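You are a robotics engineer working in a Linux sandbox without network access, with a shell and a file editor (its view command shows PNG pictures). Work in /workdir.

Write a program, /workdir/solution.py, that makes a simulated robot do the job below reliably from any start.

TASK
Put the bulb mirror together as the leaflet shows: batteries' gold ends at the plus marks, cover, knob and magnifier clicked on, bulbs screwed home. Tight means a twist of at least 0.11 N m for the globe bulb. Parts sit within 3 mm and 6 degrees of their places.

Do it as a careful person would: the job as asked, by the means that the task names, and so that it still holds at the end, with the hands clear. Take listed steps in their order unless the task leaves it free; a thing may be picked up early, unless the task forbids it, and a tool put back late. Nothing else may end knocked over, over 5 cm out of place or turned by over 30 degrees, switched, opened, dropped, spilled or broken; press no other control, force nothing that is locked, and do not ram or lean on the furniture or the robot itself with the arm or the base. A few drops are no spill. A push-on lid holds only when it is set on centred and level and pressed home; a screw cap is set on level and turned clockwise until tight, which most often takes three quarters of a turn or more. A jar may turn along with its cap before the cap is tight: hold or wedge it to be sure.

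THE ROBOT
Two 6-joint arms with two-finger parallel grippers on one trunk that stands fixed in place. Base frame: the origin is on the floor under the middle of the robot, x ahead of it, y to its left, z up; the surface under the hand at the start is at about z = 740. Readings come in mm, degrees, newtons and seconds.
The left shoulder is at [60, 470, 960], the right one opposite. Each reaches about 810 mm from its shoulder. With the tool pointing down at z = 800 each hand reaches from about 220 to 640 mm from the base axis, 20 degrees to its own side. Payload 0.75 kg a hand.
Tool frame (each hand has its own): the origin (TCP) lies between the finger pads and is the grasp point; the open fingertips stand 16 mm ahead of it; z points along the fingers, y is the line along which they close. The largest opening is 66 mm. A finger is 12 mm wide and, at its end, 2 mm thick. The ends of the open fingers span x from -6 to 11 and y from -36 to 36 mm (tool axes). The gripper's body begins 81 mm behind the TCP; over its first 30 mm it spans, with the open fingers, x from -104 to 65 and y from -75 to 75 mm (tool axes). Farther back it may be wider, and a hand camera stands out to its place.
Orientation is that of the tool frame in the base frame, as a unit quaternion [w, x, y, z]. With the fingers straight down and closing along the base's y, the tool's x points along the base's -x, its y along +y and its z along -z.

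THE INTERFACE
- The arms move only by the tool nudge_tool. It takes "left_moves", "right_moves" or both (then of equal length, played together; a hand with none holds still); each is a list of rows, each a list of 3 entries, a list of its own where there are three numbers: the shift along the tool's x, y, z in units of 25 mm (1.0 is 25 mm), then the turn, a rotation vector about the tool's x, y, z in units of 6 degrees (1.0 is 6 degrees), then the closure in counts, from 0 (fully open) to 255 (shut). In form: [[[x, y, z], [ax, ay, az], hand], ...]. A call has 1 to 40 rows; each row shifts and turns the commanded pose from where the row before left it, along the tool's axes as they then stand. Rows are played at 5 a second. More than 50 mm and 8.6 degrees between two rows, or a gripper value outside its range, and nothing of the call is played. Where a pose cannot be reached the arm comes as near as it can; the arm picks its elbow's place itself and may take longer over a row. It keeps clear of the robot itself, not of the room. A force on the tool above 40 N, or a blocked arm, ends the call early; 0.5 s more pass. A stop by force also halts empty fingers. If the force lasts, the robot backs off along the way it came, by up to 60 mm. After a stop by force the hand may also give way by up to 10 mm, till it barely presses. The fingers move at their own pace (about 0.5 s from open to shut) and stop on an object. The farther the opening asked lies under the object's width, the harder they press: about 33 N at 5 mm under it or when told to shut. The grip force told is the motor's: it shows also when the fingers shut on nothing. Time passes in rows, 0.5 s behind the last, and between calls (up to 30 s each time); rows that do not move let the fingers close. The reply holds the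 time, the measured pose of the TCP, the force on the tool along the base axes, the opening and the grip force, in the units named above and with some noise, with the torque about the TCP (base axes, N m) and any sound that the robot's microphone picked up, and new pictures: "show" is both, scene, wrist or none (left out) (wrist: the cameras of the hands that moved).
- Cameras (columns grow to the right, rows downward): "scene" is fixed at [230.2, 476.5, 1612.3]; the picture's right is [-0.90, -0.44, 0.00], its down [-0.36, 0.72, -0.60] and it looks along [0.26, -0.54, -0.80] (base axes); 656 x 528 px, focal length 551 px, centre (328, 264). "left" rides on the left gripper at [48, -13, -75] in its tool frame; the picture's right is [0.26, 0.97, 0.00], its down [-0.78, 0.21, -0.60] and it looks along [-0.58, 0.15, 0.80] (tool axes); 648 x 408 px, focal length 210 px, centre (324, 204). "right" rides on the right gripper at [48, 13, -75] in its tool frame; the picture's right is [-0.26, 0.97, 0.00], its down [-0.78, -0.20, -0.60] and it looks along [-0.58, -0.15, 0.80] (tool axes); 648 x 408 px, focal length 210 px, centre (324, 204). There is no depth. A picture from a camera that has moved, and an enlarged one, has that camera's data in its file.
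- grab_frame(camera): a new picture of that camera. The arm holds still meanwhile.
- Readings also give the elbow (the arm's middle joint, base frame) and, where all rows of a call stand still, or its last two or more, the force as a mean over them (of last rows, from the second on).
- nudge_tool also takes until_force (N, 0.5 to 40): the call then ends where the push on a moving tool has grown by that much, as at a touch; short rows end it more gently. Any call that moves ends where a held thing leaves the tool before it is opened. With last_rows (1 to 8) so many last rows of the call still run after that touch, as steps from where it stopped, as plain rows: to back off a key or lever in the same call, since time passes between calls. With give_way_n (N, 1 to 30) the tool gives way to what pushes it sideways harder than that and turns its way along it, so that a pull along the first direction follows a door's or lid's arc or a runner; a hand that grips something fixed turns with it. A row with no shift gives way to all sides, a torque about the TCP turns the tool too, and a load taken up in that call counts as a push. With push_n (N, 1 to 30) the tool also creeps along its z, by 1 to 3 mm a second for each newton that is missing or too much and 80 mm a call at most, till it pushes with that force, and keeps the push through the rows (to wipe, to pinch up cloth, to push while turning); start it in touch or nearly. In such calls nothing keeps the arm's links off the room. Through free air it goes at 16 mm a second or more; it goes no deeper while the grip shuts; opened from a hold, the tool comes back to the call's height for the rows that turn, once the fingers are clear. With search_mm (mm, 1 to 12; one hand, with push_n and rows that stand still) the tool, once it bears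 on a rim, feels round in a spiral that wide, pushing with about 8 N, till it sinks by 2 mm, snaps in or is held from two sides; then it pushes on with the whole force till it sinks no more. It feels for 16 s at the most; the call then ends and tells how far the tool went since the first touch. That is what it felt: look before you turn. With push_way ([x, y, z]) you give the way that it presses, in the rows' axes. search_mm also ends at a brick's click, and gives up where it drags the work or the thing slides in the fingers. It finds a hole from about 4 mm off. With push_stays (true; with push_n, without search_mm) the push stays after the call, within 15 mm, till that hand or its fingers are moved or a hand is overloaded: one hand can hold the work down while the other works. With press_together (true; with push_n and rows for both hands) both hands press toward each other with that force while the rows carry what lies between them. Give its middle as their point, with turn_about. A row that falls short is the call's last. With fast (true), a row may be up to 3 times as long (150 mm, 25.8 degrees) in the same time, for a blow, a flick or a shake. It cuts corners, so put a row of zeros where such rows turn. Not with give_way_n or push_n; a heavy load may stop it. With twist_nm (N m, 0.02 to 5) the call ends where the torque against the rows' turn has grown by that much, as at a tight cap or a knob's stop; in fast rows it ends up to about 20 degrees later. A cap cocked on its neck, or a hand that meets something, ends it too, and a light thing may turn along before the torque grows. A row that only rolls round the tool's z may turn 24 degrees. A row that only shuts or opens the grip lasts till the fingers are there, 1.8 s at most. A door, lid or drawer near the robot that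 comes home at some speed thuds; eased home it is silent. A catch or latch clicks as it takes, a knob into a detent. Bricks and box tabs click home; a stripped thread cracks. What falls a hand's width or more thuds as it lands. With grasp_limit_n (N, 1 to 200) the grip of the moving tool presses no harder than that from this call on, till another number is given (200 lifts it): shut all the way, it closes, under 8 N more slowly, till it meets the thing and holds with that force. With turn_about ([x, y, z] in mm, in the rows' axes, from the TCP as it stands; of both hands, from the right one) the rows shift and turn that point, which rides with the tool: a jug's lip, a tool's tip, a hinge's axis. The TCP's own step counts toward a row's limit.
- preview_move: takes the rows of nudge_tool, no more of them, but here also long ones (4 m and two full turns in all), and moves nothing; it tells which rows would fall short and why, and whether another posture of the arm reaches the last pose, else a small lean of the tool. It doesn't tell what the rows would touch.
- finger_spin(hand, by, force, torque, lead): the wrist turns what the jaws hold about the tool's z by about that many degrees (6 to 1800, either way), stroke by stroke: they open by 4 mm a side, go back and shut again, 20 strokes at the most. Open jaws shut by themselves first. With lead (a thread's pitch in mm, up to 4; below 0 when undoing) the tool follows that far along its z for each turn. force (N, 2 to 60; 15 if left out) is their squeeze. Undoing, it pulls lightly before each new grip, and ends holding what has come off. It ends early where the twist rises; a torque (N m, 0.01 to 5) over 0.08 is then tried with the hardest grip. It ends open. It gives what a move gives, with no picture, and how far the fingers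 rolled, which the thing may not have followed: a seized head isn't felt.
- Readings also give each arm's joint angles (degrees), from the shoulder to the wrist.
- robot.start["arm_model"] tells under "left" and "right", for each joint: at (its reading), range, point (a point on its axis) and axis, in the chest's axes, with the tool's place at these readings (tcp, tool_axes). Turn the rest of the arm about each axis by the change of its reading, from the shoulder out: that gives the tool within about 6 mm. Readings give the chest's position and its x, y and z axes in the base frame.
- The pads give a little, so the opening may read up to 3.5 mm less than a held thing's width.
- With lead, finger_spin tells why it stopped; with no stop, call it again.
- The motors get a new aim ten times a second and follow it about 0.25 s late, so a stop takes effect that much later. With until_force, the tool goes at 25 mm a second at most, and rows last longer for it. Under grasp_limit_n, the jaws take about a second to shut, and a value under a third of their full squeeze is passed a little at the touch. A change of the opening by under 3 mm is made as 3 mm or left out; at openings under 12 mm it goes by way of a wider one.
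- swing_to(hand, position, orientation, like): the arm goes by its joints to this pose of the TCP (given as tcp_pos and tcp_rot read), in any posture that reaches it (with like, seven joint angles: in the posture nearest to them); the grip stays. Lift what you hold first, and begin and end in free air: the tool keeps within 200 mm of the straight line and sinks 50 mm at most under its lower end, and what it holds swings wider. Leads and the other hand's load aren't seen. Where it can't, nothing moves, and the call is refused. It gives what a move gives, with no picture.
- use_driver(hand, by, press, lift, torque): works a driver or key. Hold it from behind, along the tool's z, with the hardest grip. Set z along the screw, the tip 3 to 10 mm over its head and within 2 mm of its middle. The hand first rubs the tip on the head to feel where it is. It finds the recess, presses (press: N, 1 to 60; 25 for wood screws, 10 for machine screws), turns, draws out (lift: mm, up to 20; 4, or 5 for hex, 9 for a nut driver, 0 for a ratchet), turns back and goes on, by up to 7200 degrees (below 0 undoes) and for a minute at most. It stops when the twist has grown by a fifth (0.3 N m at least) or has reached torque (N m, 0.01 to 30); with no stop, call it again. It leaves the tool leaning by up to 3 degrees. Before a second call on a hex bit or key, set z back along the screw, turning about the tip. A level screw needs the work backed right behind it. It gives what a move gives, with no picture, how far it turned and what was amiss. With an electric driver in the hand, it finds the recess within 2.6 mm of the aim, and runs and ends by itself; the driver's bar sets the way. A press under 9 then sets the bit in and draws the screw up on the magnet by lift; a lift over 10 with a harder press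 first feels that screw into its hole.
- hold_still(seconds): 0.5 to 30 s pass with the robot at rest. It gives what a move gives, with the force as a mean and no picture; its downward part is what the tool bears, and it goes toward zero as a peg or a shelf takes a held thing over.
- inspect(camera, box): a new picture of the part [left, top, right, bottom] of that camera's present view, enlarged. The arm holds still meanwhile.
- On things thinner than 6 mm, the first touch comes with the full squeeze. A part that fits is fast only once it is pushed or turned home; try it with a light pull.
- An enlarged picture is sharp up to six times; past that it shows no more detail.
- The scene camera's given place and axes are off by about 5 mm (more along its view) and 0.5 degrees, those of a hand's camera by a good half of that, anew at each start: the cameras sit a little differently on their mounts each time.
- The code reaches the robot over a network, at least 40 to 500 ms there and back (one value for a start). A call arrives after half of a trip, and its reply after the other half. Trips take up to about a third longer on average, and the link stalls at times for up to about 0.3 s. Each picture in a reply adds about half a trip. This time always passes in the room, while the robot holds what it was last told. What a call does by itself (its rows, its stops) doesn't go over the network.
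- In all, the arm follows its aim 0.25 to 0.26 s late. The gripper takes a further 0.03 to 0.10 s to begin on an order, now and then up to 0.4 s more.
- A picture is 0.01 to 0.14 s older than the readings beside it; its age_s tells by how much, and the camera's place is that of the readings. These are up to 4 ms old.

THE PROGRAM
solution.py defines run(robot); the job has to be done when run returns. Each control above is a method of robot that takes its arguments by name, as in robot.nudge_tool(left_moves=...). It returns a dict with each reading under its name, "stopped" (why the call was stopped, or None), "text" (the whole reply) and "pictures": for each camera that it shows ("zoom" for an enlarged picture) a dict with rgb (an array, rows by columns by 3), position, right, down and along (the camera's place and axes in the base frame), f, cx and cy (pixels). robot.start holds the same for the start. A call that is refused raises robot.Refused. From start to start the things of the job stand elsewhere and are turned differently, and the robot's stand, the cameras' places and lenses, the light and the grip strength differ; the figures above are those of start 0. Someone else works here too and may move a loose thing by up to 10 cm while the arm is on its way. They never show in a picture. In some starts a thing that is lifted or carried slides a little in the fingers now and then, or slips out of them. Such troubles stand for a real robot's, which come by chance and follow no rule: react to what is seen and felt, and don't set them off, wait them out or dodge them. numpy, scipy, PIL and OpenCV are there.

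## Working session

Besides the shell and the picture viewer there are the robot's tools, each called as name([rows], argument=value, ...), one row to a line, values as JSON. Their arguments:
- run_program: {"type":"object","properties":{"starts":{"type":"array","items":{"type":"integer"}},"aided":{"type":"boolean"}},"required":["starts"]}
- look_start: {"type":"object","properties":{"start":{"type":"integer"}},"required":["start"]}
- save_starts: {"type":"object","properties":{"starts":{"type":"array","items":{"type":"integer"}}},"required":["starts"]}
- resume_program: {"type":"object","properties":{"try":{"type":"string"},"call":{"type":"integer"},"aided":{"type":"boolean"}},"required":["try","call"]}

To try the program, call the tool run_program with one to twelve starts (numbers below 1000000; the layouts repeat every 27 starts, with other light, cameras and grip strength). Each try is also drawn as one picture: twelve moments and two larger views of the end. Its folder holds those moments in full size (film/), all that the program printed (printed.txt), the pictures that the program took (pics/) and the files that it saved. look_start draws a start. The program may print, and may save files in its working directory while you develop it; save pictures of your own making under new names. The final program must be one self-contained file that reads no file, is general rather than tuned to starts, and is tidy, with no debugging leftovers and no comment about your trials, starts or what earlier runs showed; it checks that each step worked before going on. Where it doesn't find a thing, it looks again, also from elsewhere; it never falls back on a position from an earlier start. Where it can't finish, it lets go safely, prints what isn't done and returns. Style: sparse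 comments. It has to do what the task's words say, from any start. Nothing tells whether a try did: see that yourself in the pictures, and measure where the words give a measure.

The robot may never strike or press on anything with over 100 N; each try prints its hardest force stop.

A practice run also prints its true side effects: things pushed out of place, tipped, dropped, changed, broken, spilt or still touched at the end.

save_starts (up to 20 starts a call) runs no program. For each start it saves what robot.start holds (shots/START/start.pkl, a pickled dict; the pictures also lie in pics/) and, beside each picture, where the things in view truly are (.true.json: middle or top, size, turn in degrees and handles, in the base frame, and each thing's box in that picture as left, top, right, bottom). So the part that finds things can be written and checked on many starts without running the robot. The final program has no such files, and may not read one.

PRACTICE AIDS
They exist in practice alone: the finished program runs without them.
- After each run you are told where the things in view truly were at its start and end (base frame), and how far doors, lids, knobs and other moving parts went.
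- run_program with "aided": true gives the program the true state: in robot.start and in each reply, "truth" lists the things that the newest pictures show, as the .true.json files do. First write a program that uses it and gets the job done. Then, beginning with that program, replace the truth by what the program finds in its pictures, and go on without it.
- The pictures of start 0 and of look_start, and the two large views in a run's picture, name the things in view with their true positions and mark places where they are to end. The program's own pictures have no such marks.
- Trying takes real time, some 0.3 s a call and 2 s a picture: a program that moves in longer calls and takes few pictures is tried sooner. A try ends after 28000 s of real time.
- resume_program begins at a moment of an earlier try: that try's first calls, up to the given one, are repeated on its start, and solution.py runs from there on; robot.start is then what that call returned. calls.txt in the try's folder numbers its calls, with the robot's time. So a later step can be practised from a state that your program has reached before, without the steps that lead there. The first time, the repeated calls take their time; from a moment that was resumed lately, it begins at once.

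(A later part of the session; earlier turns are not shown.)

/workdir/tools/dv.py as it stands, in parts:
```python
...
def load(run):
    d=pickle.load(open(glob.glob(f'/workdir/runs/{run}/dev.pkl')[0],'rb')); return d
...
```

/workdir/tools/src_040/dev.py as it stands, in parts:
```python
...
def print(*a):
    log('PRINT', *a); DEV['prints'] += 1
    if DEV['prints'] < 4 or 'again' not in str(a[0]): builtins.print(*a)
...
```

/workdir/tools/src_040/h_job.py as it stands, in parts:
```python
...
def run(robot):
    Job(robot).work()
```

View /workdir/bays.png

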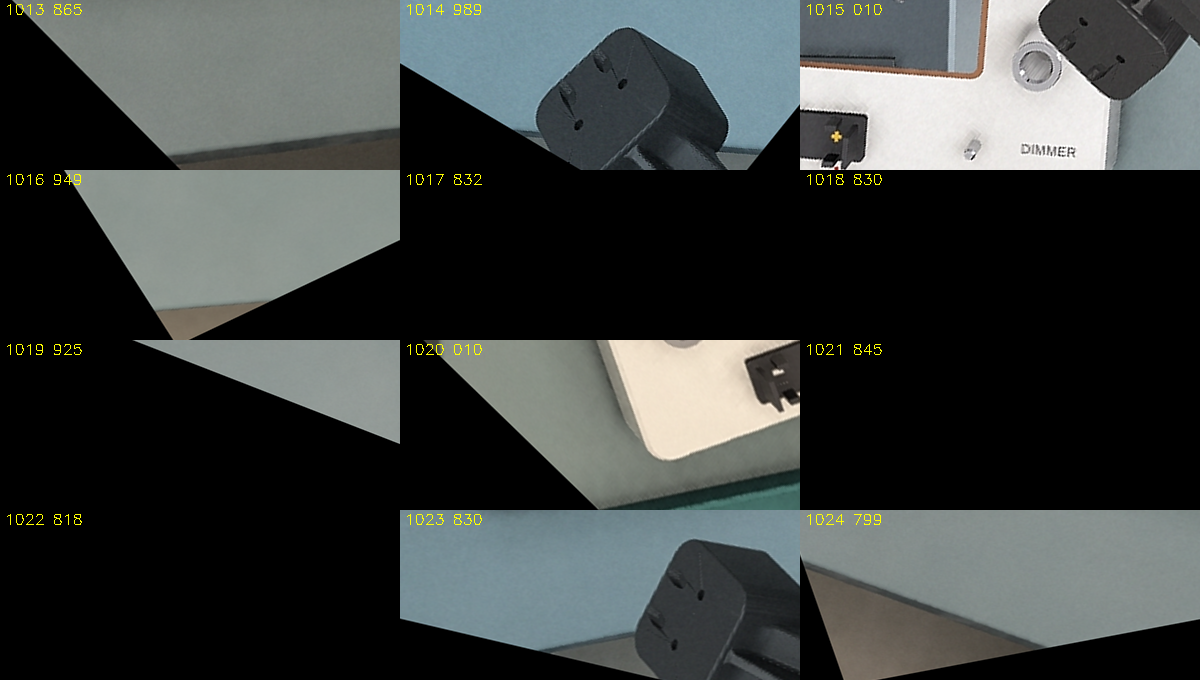

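```bash
cd /workdir && python3 - <<'EOF'
import glob,json
out=[]
for f in sorted(glob.glob('runs/041_start1013/pics/*.json')):
    c=json.load(open(f)); out.append(f"{f.split('/')[-1][:-5]}:{c['position'][2]:.0f}/{c['f']:.0f}")
print(' '.join(out))
EOF
ls runs/041_start1013/pics/*.png | wc -l
```

```text
000_left:1108/210 000_right:1063/210 000_scene:1945/725 009_scene:1945/725 010_zoom:1945/2069 011_left:972/210 013_left:926/210 014_left:961/210 016_left:914/210 018_left:974/210 019_left:975/210 023_right:1040/210 025_right:990/210 027_right:984/210 028_right:952/210 030_right:972/210 032_right:981/210 033_right:993/210 036_right:1117/210 037_right:1099/210 039_right:1066/210 040_right:1049/210 045_left:1125/210 046_left:1038/210 048_left:1081/210 049_left:1088/210 052_scene:1945/725 054_left:915/210 067_left:914/210 071_right:946/210 084_right:942/210 088_left:916/210 089_zoom:916/875 092_left:864/210 101_zoom:867/538 102_left:934/210 103_zoom:934/543 122_left:931/210 123_zoom:931/780 125_left:937/210 126_zoom:937/893 128_left:846/210 137_zoom:853/608 138_left:906/210 139_zoom:906/604 167_left:911/210 169_zoom:911/817 172_right:949/210 184_right:944/210 188_left:919/210 189_zoom:919/365 191_left:866/210 200_zoom:878/210 201_left:929/210 202_zoom:929/210 222_left:937/210 223_zoom:938/357 226_right:926/210 228_zoom:926/1261 230_right:871/210 238_zoom:874/820 239_right:929/210 240_zoom:930/811 268_right:933/210 269_zoom:934/1238 271_right:924/210 272_zoom:924/830 274_right:866/210 283_zoom:869/536 284_right:926/210 285_zoom:926/545 311_right:925/210 312_zoom:925/778 315_left:912/210 317_zoom:912/964 319_left:872/210 327_zoom:878/549 328_left:937/210 329_zoom:937/568 344_left:968/210 345_zoom:968/973 349_zoom:914/661 356_zoom:898/572 363_zoom:909/650 371_zoom:911/739 379_zoom:898/580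 385_zoom:897/604 392_zoom:886/634 401_left:950/210 402_zoom:950/939 405_right:915/210 406_zoom:914/953 408_right:869/210 416_zoom:875/580 417_right:934/210 419_zoom:934/591 434_left:967/210 435_zoom:966/994 439_zoom:912/664 447_zoom:898/583 454_zoom:898/605 461_zoom:895/608 469_zoom:885/611 477_left:953/210 478_zoom:953/939 481_right:926/210 482_zoom:926/833 485_right:885/210 493_zoom:897/536 494_right:905/210 495_zoom:905/534 511_left:970/210 512_zoom:970/980 516_zoom:909/660 523_zoom:897/583 530_zoom:897/608 537_zoom:896/611 543_zoom:896/625 551_zoom:892/608 559_left:965/210 560_zoom:965/964 563_right:929/210 565_zoom:929/946 567_right:860/210 575_zoom:863/429 583_right:917/210 584_zoom:917/833 586_right:879/210 594_zoom:884/560 595_right:920/210 597_zoom:920/560 611_right:967/210 612_zoom:967/1021 616_zoom:903/702 624_zoom:890/636 630_zoom:894/664 638_zoom:899/706 645_zoom:890/670 652_zoom:892/670 660_right:961/210 661_right:966/210 662_right:962/210 663_zoom:962/1009 667_left:937/210 668_zoom:936/873 670_left:859/210 678_zoom:861/398 686_left:929/210 687_zoom:929/833 689_left:886/210 698_zoom:893/470 699_left:889/210 700_zoom:889/466 715_right:967/210 716_zoom:967/1033 720_zoom:903/703 727_zoom:896/652 735_zoom:891/652 742_zoom:890/655 748_zoom:890/658 755_zoom:890/664 763_right:957/210 764_zoom:957/986 769_left:940/210 770_zoom:940/908 772_left:892/210 780_zoom:891/501 788_left:924/210 789_zoom:924/953 791_left:880/210 799_zoom:886/478 800_left:900/210 801_zoom:900/475 817_right:962/210 818_zoom:962/1016 822_zoom:902/706 829_zoom:896/649 835_zoom:891/649 842_zoom:890/649 849_zoom:890/655 856_zoom:887/658 864_right:952/210 865_zoom:952/994
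183
```

```bash
cd /workdir && cat > tools/bays.py <<'EOF'
"""The last enlarged wrist view that shows batteries on the white mirror, for each try of a run."""
import sys, glob, numpy as np, cv2
tiles=[]
for d in sorted(glob.glob(f'runs/{sys.argv[1]}_start*')):
    best=None
    for f in sorted(glob.glob(d+'/pics/*_zoom.png')):
        im=cv2.imread(f); h=cv2.cvtColor(cv2.GaussianBlur(im,(5,5),0),cv2.COLOR_BGR2HSV).astype(int)
        H,S,V=h[...,0],h[...,1],h[...,2]
        white=((S<45)&(V>150)).mean(); gold=((H>12)&(H<28)&(S>130)&(V>90)).mean(); blue=((H>105)&(H<130)&(S>110)&(V>35)).mean()
        red=(((H<6)|(H>172))&(S>140)&(V>90)).mean()
        if white>0.25 and gold>0.003 and blue>0.01 and red>0.0003: best=(f,im)
    if best is None: print('none',d); continue
    f,im=best; im=cv2.resize(im,(420,300),interpolation=cv2.INTER_AREA)
    cv2.putText(im,f"{d.split('start')[-1]} {f.split('/')[-1][:3]}",(4,16),0,0.6,(0,0,255),2); tiles.append(im)
while len(tiles)%3: tiles.append(tiles[0]*0)
cv2.imwrite(f'bays{sys.argv[1]}.png',np.vstack([np.hstack(tiles[i:i+3]) for i in range(0,len(tiles),3)]))
EOF
python3 tools/bays.py 041; python3 tools/bays.py 040
```

```text
none runs/041_start1013
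none runs/041_start1018
none runs/040_start1001
none runs/040_start1006
```

View /workdir/bays041.png

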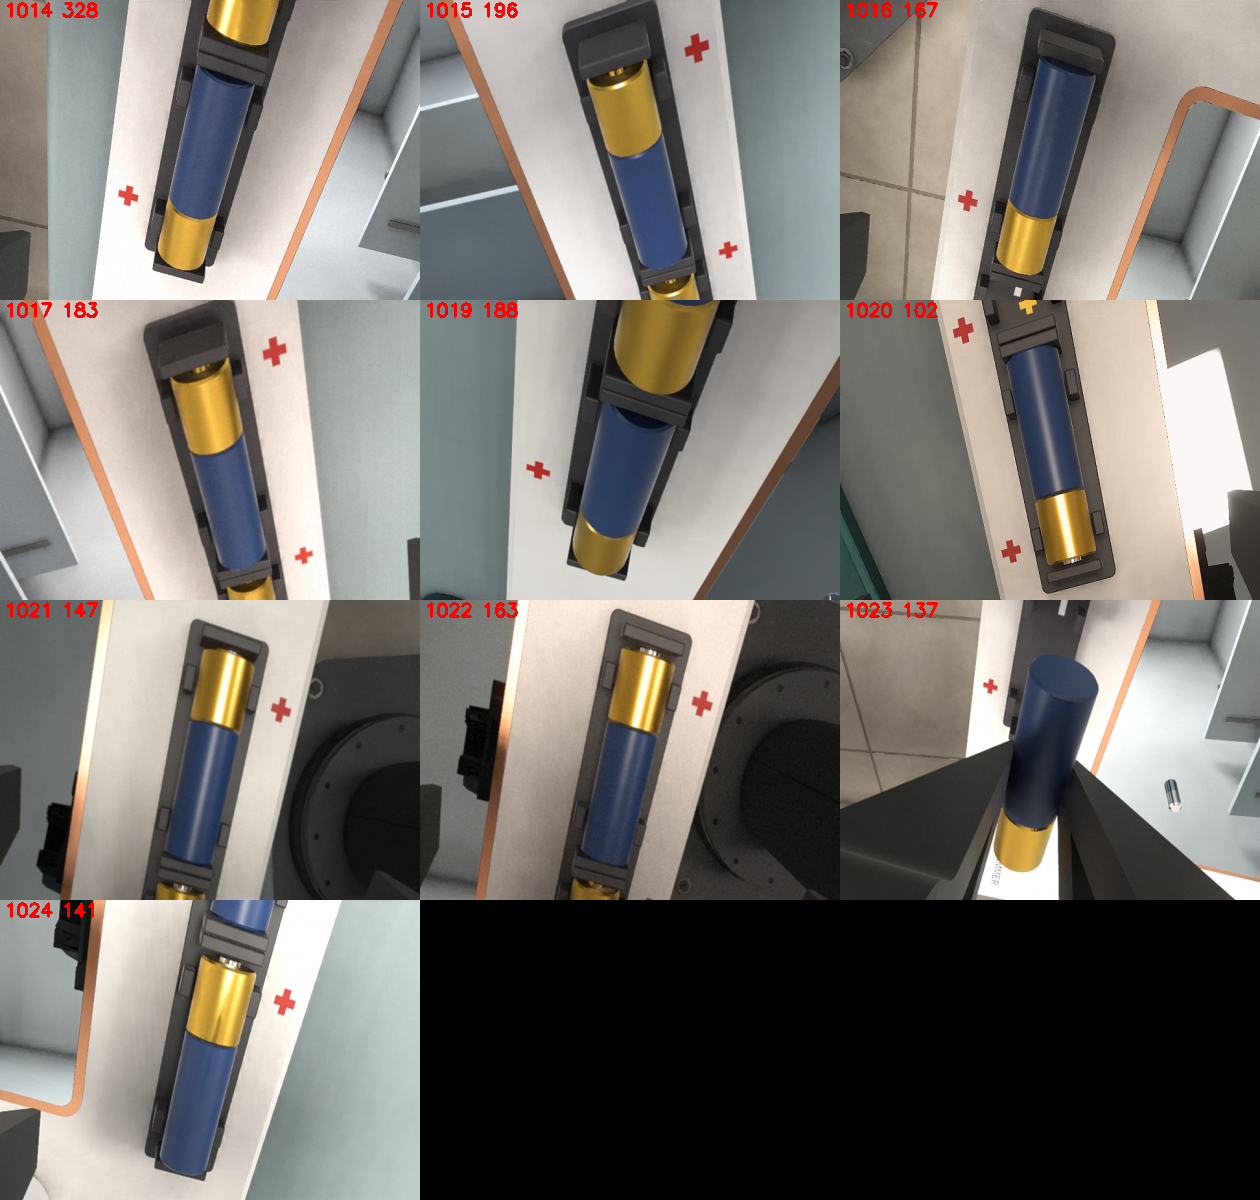

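```bash
cd /workdir && cat > tools/bays.py <<'EOF'
"""The last enlarged wrist view that shows a battery, for each try named."""
import sys, glob, numpy as np, cv2
tiles=[]
for d in sys.argv[2:]:
    best=None
    for f in sorted(glob.glob(f'runs/{d}/pics/*_zoom.png')):
        im=cv2.imread(f); h=cv2.cvtColor(cv2.GaussianBlur(im,(5,5),0),cv2.COLOR_BGR2HSV).astype(int)
        H,S,V=h[...,0],h[...,1],h[...,2]
        white=((S<70)&(V>120)).mean(); gold=((H>12)&(H<30)&(S>130)&(V>70)).mean(); blue=((H>103)&(H<130)&(S>90)&(V>25)&(V<170)).mean()
        red=(((H<6)|(H>172))&(S>120)&(V>70)).mean()
        if white>0.1 and gold>0.008 and blue>0.012 and red>0.0002: best=(f,im)
    if best is None: print('none',d); continue
    f,im=best; im=cv2.resize(im,(315,225),interpolation=cv2.INTER_AREA)
    cv2.putText(im,f"{d.split('start')[-1]} {f.split('/')[-1][:3]}",(4,16),0,0.6,(0,0,255),2); tiles.append(im)
while len(tiles)%4: tiles.append(tiles[0]*0)
cv2.imwrite(sys.argv[1],np.vstack([np.hstack(tiles[i:i+4]) for i in range(0,len(tiles),4)]))
EOF
python3 tools/bays.py bays.png 041_start{1013,1016,1018,1020,1023} 040_start10{01..12}
```

```text
(no output)
```

View /workdir/bays.png

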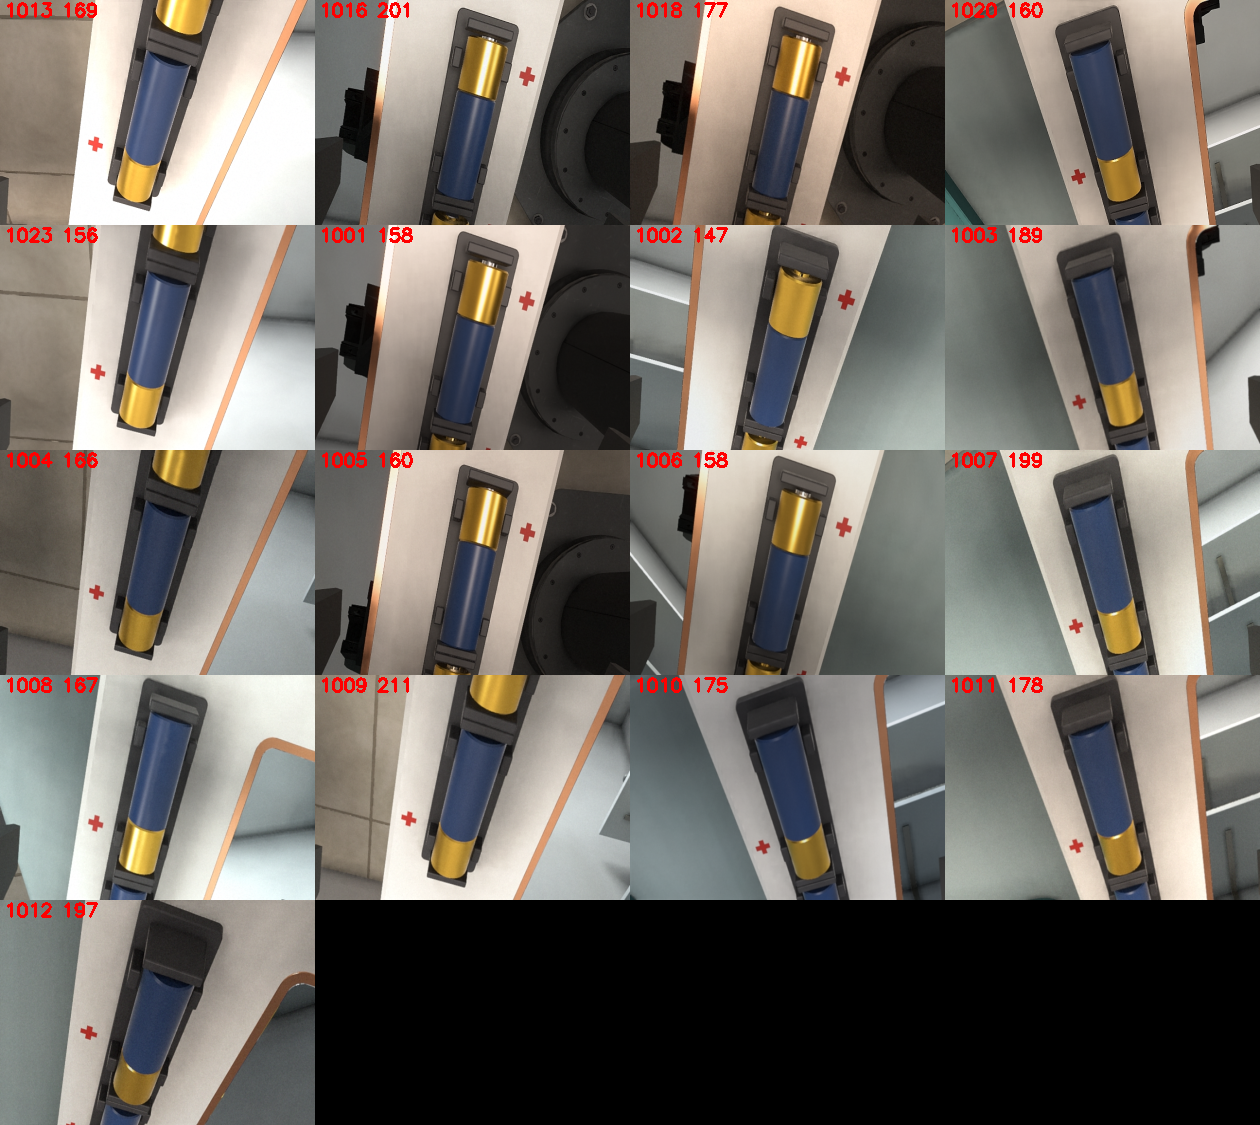

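```bash
cd /workdir
cat > tools/ends.py <<'EOF'
import numpy as np
E={1013:((405,-63,-97),(318,-22,83),(303,-136),(384,-105),[(415,-183),(509,43),(351,-175),(380,59),(445,51),(480,-191)]),
1014:((418,-94,-85),(324,-72,-85),(334,-187),(406,-139),[(368,20),(433,25),(498,31),(388,-215),(453,-210),(518,-204)]),
1015:((390,-174,-178),(417,-81,-178),(303,-84),(346,-159),[(275,-267),(271,-137),(273,-202),(511,-260),(507,-130),(509,-195)]),
1016:((451,-54,-95),(362,-16,-96),(352,-131),(431,-97),[(552,55),(465,-174),(401,-168),(422,67),(487,61),(530,-180)]),
1017:((391,-136,-101),(306,-89,79),(284,-202),(366,-176),[(438,-25),(502,-38),(374,-13),(456,-269),(392,-257),(328,-244)]),
1018:((401,-55,-96),(313,-15,-96),(301,-129),(381,-97),[(349,-168),(504,53),(439,60),(375,67),(478,-182),(413,-175)]),
1019:((462,-116,-80),(367,-102,-81),(386,-216),(454,-162),[(442,-239),(531,15),(507,-229),(571,-218),(467,4),(403,-7)]),
1020:((393,-173,-6),(354,-262,-6),(468,-273),(435,-193),[(284,-72),(512,-160),(506,-225),(519,-95),(271,-201),(277,-137)]),
1021:((411,-45,-92),(320,-11,88),(315,-126),(393,-88),[(375,75),(505,70),(366,-161),(496,-166),(440,72),(431,-163)]),
1022:((393,-62,-92),(302,-29,88),(299,-144),(376,-106),[(422,55),(357,57),(487,53),(479,-183),(414,-181),(349,-179)]),
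1023:((399,-76,-101),(315,-28,79),(292,-141),(375,-116),[(446,35),(510,22),(337,-184),(400,-196),(464,-209),(383,48)]),
1024:((412,-33,-70),(315,-37,-70),(355,-145),(412,-80),[(415,-158),(395,86),(456,108),(476,-136),(334,64),(537,-113)])}
S=np.array([(x,y) for x in(-118,118) for y in(-40,25,90)])
for s,(m,c,k,g,b) in E.items():
    a=np.radians(m[2]); R=np.array([[np.cos(a),np.sin(a)],[-np.sin(a),np.cos(a)]]); L=lambda p:R@(np.array(p[:2])-m[:2])
    n=np.linalg.norm
    print(s,'cover %.1f mm %d deg'%(n(L(c)-(-30,-92)),(c[2]-m[2]+90)%180-90),'knob %.1f'%n(L(k)-(85,-92)),'magn %.1f'%n(L(g)-(44,-16)),'bulbs max %.1f'%max(n(S-L(p),axis=1).min() for p in b), 'sockets used',len({n(S-L(p),axis=1).argmin() for p in b}))
EOF
python3 tools/ends.py
```

```text
1013 cover 0.7 mm 0 deg knob 0.4 magn 0.4 bulbs max 0.8 sockets used 6
1014 cover 0.3 mm 0 deg knob 0.4 magn 0.2 bulbs max 0.8 sockets used 6
1015 cover 0.2 mm 0 deg knob 1.5 magn 0.8 bulbs max 1.2 sockets used 6
1016 cover 0.1 mm -1 deg knob 0.3 magn 0.6 bulbs max 1.3 sockets used 6
1017 cover 0.4 mm 0 deg knob 0.5 magn 0.9 bulbs max 1.2 sockets used 6
1018 cover 0.7 mm 0 deg knob 1.0 magn 0.5 bulbs max 1.5 sockets used 6
1019 cover 0.9 mm -1 deg knob 0.4 magn 0.2 bulbs max 1.4 sockets used 6
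1020 cover 0.8 mm 0 deg knob 0.4 magn 0.5 bulbs max 1.7 sockets used 6
1021 cover 0.8 mm 0 deg knob 1.3 magn 0.6 bulbs max 1.2 sockets used 6
1022 cover 0.2 mm 0 deg knob 0.9 magn 0.8 bulbs max 0.5 sockets used 6
1023 cover 1.2 mm 0 deg knob 1.0 magn 0.2 bulbs max 1.2 sockets used 6
1024 cover 0.8 mm 0 deg knob 0.8 magn 0.2 bulbs max 0.7 sockets used 6
```

run_program(starts=[1025,1026,1027])

```text
start 1025: the program ran to its end; ended at 1463 s after 774 calls; force stops 0; side effects: none; picture: runs/042_start1025/film.png
truly, at the start (base frame, mm): bulb mirror middle [484.0, -101.0, 762.0], turned 87.0 degrees; battery middle [381.0, 236.0, 747.0], turned -170.0 degrees; battery middle [643.0, 295.0, 752.0], turned 114.0 degrees; battery cover middle [443.0, 230.0, 756.0], turned -92.0 degrees; dimmer knob middle [379.0, -380.0, 753.0], turned 62.0 degrees; round magnifier middle [431.0, -489.0, 755.0], turned 34.0 degrees; globe bulb middle [538.0, 287.0, 760.0], turned -118.0 degrees; globe bulb middle [583.0, 227.0, 775.0], turned -92.0 degrees; globe bulb middle [532.0, 156.0, 760.0], turned -90.0 degrees; globe bulb middle [528.0, -348.0, 775.0], turned -81.0 degrees; globe bulb middle [523.0, -440.0, 760.0], turned -89.0 degrees; globe bulb middle [611.0, -498.0, 761.0], turned -169.0 degrees; battery tray middle [538.0, 228.0, 749.0], turned -92.0 degrees
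truly, at the end (base frame, mm): bulb mirror middle [402.0, -128.0, 762.0], turned 72.0 degrees; battery cover middle [480.0, -186.0, 777.0], turned -109.0 degrees; dimmer knob middle [516.0, -76.0, 774.0], turned -116.0 degrees; round magnifier middle [431.0, -91.0, 777.0], turned 126.0 degrees; globe bulb middle [354.0, 12.0, 797.0], turned 79.0 degrees; globe bulb middle [477.0, -29.0, 797.0], turned -120.0 degrees; globe bulb middle [415.0, -8.0, 797.0], turned 148.0 degrees; globe bulb middle [403.0, -253.0, 797.0], turned -15.0 degrees; globe bulb middle [341.0, -232.0, 797.0], turned -61.0 degrees; globe bulb middle [279.0, -212.0, 797.0], turned 96.0 degrees; bulb tray middle [493.0, -419.0, 749.0], turned -81.0 degrees; battery tray middle [538.0, 228.0, 749.0], turned -92.0 degrees; blue pyjama top middle [693.0, 529.0, 776.0], its own corners (two of the hem, then the upper outer ends) [[614.0, 525.0, 745.0], [686.0, 533.0, 745.0], [742.0, 431.0, 745.0], [638.0, 606.0, 745.0]], the middle of its top edge [777.0, 506.0, 749.0], 20% lying open; wash tub middle [690.0, 520.0, 785.0], turned -90.0 degrees
The bulb mirror is put together.

start 1026: the program ran to its end; ended at 1231 s after 755 calls; force stops 0; side effects: none; picture: runs/042_start1026/film.png
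truly, at the start (base frame, mm): bulb mirror middle [525.0, -100.0, 762.0], turned -90.0 degrees; battery middle [347.0, 133.0, 747.0], turned -170.0 degrees; battery middle [491.0, 73.0, 747.0], turned 1.0 degrees; battery cover middle [438.0, 219.0, 756.0], turned 106.0 degrees; dimmer knob middle [386.0, -294.0, 748.0], turned -58.0 degrees; round magnifier middle [506.0, -521.0, 755.0], turned 7.0 degrees; globe bulb middle [526.0, 309.0, 762.0], turned 63.0 degrees; globe bulb middle [595.0, 297.0, 760.0], turned 105.0 degrees; globe bulb middle [587.0, 152.0, 775.0], turned -85.0 degrees; globe bulb middle [542.0, -378.0, 760.0], turned -85.0 degrees; globe bulb middle [521.0, -449.0, 760.0], turned -173.0 degrees; globe bulb middle [580.0, -515.0, 775.0], turned -86.0 degrees; battery tray middle [537.0, 213.0, 749.0], turned -85.0 degrees
truly, at the end (base frame, mm): bulb mirror middle [393.0, -56.0, 762.0], turned -97.0 degrees; battery cover middle [306.0, -16.0, 777.0], turned -97.0 degrees; dimmer knob middle [292.0, -130.0, 774.0], turned -35.0 degrees; round magnifier middle [372.0, -98.0, 777.0], turned -1.0 degrees; globe bulb middle [432.0, 58.0, 797.0], turned 140.0 degrees; globe bulb middle [340.0, -169.0, 797.0], turned 118.0 degrees; globe bulb middle [497.0, 50.0, 797.0], turned -102.0 degrees; globe bulb middle [404.0, -177.0, 797.0], turned -149.0 degrees; globe bulb middle [469.0, -184.0, 797.0], turned -81.0 degrees; globe bulb middle [368.0, 65.0, 797.0], turned -42.0 degrees; bulb tray middle [531.0, -454.0, 749.0], turned -86.0 degrees; battery tray middle [536.0, 213.0, 749.0], turned -85.0 degrees; blue pyjama top middle [693.0, 529.0, 776.0], its own corners (two of the hem, then the upper outer ends) [[614.0, 525.0, 745.0], [686.0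, 533.0, 745.0], [742.0, 431.0, 745.0], [638.0, 606.0, 745.0]], the middle of its top edge [777.0, 506.0, 749.0], 20% lying open; wash tub middle [690.0, 520.0, 785.0], turned -90.0 degrees
The bulb mirror is put together.

start 1027: the program ran to its end; ended at 2547 s after 1009 calls; force stops 0; side effects: none; picture: runs/042_start1027/film.png
truly, at the start (base frame, mm): bulb mirror middle [523.0, -117.0, 762.0], turned -88.0 degrees; battery middle [341.0, 103.0, 747.0], turned 105.0 degrees; battery middle [488.0, 329.0, 747.0], turned -24.0 degrees; battery cover middle [441.0, 201.0, 756.0], turned -88.0 degrees; dimmer knob middle [463.0, -359.0, 753.0], turned -36.0 degrees; round magnifier middle [436.0, -557.0, 750.0], turned -30.0 degrees; globe bulb middle [754.0, 319.0, 755.0], turned -142.0 degrees; globe bulb middle [608.0, 217.0, 765.0], turned 13.0 degrees; globe bulb middle [577.0, 60.0, 755.0], turned -92.0 degrees; globe bulb middle [508.0, -345.0, 760.0], turned -154.0 degrees; globe bulb middle [477.0, -421.0, 760.0], turned -144.0 degrees; globe bulb middle [647.0, -609.0, 755.0], turned 68.0 degrees; battery tray middle [536.0, 204.0, 749.0], turned -88.0 degrees; bulb tray middle [501.0, -413.0, 749.0], turned -90.0 degrees
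truly, at the end (base frame, mm): bulb mirror middle [394.0, -126.0, 762.0], turned -100.0 degrees; battery cover middle [308.0, -81.0, 777.0], turned -100.0 degrees; dimmer knob middle [288.0, -194.0, 774.0], turned -6.0 degrees; round magnifier middle [370.0, -167.0, 777.0], turned 90.0 degrees; globe bulb middle [754.0, 330.0, 755.0], turned 129.0 degrees; globe bulb middle [375.0, -3.0, 797.0], turned 163.0 degrees; globe bulb middle [398.0, -247.0, 797.0], turned -65.0 degrees; globe bulb middle [503.0, -25.0, 797.0], turned 165.0 degrees; globe bulb middle [439.0, -14.0, 797.0], turned -85.0 degrees; globe bulb middle [462.0, -258.0, 797.0], turned 105.0 degrees; bulb tray middle [501.0, -413.0, 749.0], turned -90.0 degrees; battery tray middle [537.0, 204.0, 749.0], turned -88.0 degrees; blue pyjama top middle [696.0, 522.0, 776.0], its own corners (two of the hem, then the upper outer ends) [[617.0, 518.0, 745.0], [689.0, 525.0, 745.0], [745.0, 423.0, 745.0], [642.0, 599.0, 745.0]], the middle of its top edge [780.0, 498.0, 749.0], 21% lying open; wash tub middle [693.0, 512.0, 785.0], turned -90.0 degrees
the bulb lies otherwise than it seemed; trying again
the bulb is not where it was; trying again
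no bulb was found; trying again
the bulb cannot be gripped as it seemed to lie; trying again
the bulb cannot be gripped as it seemed to lie; trying again
the bulb cannot be gripped as it seemed to lie; trying again
the bulb cannot be gripped as it seemed to lie; trying again
the bulb has to be found anew; trying again
no bulb was found; trying again
the bulb cannot be gripped as it seemed to lie; trying again
the bulb cannot be gripped as it seemed to lie; trying again
the bulb cannot be gripped as it seemed to lie; trying again
the bulb cannot be gripped as it seemed to lie; trying again
the bulb has to be found anew; trying again
no bulb was found; trying again
no bulb was found; trying again
the bulb cannot be gripped as it seemed to lie; trying again
the bulb cannot be gripped as it seemed to lie; trying again
the bulb cannot be gripped as it seemed to lie; trying again
the bulb cannot be gripped as it seemed to lie; trying again
the bulb has to be found anew; trying again
the bulb is not where it was; trying again
the bulb cannot be gripped as it seemed to lie; trying again
the bulb cannot be gripped as it seemed to lie; trying again
the bulb cannot be gripped as it seemed to lie; trying again
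the bulb is not where it was; trying again
no bulb was found; trying again
no bulb was found; trying again
no bulb was found; trying again
no bulb was found; trying again
the bulb is not where it was; trying again
no bulb was found; trying again
the bulb cannot be gripped as it seemed to lie; trying again
the bulb cannot be gripped as it seemed to lie; trying again
the bulb cannot be gripped as it seemed to lie; trying again
Not done: right bulb 3
```

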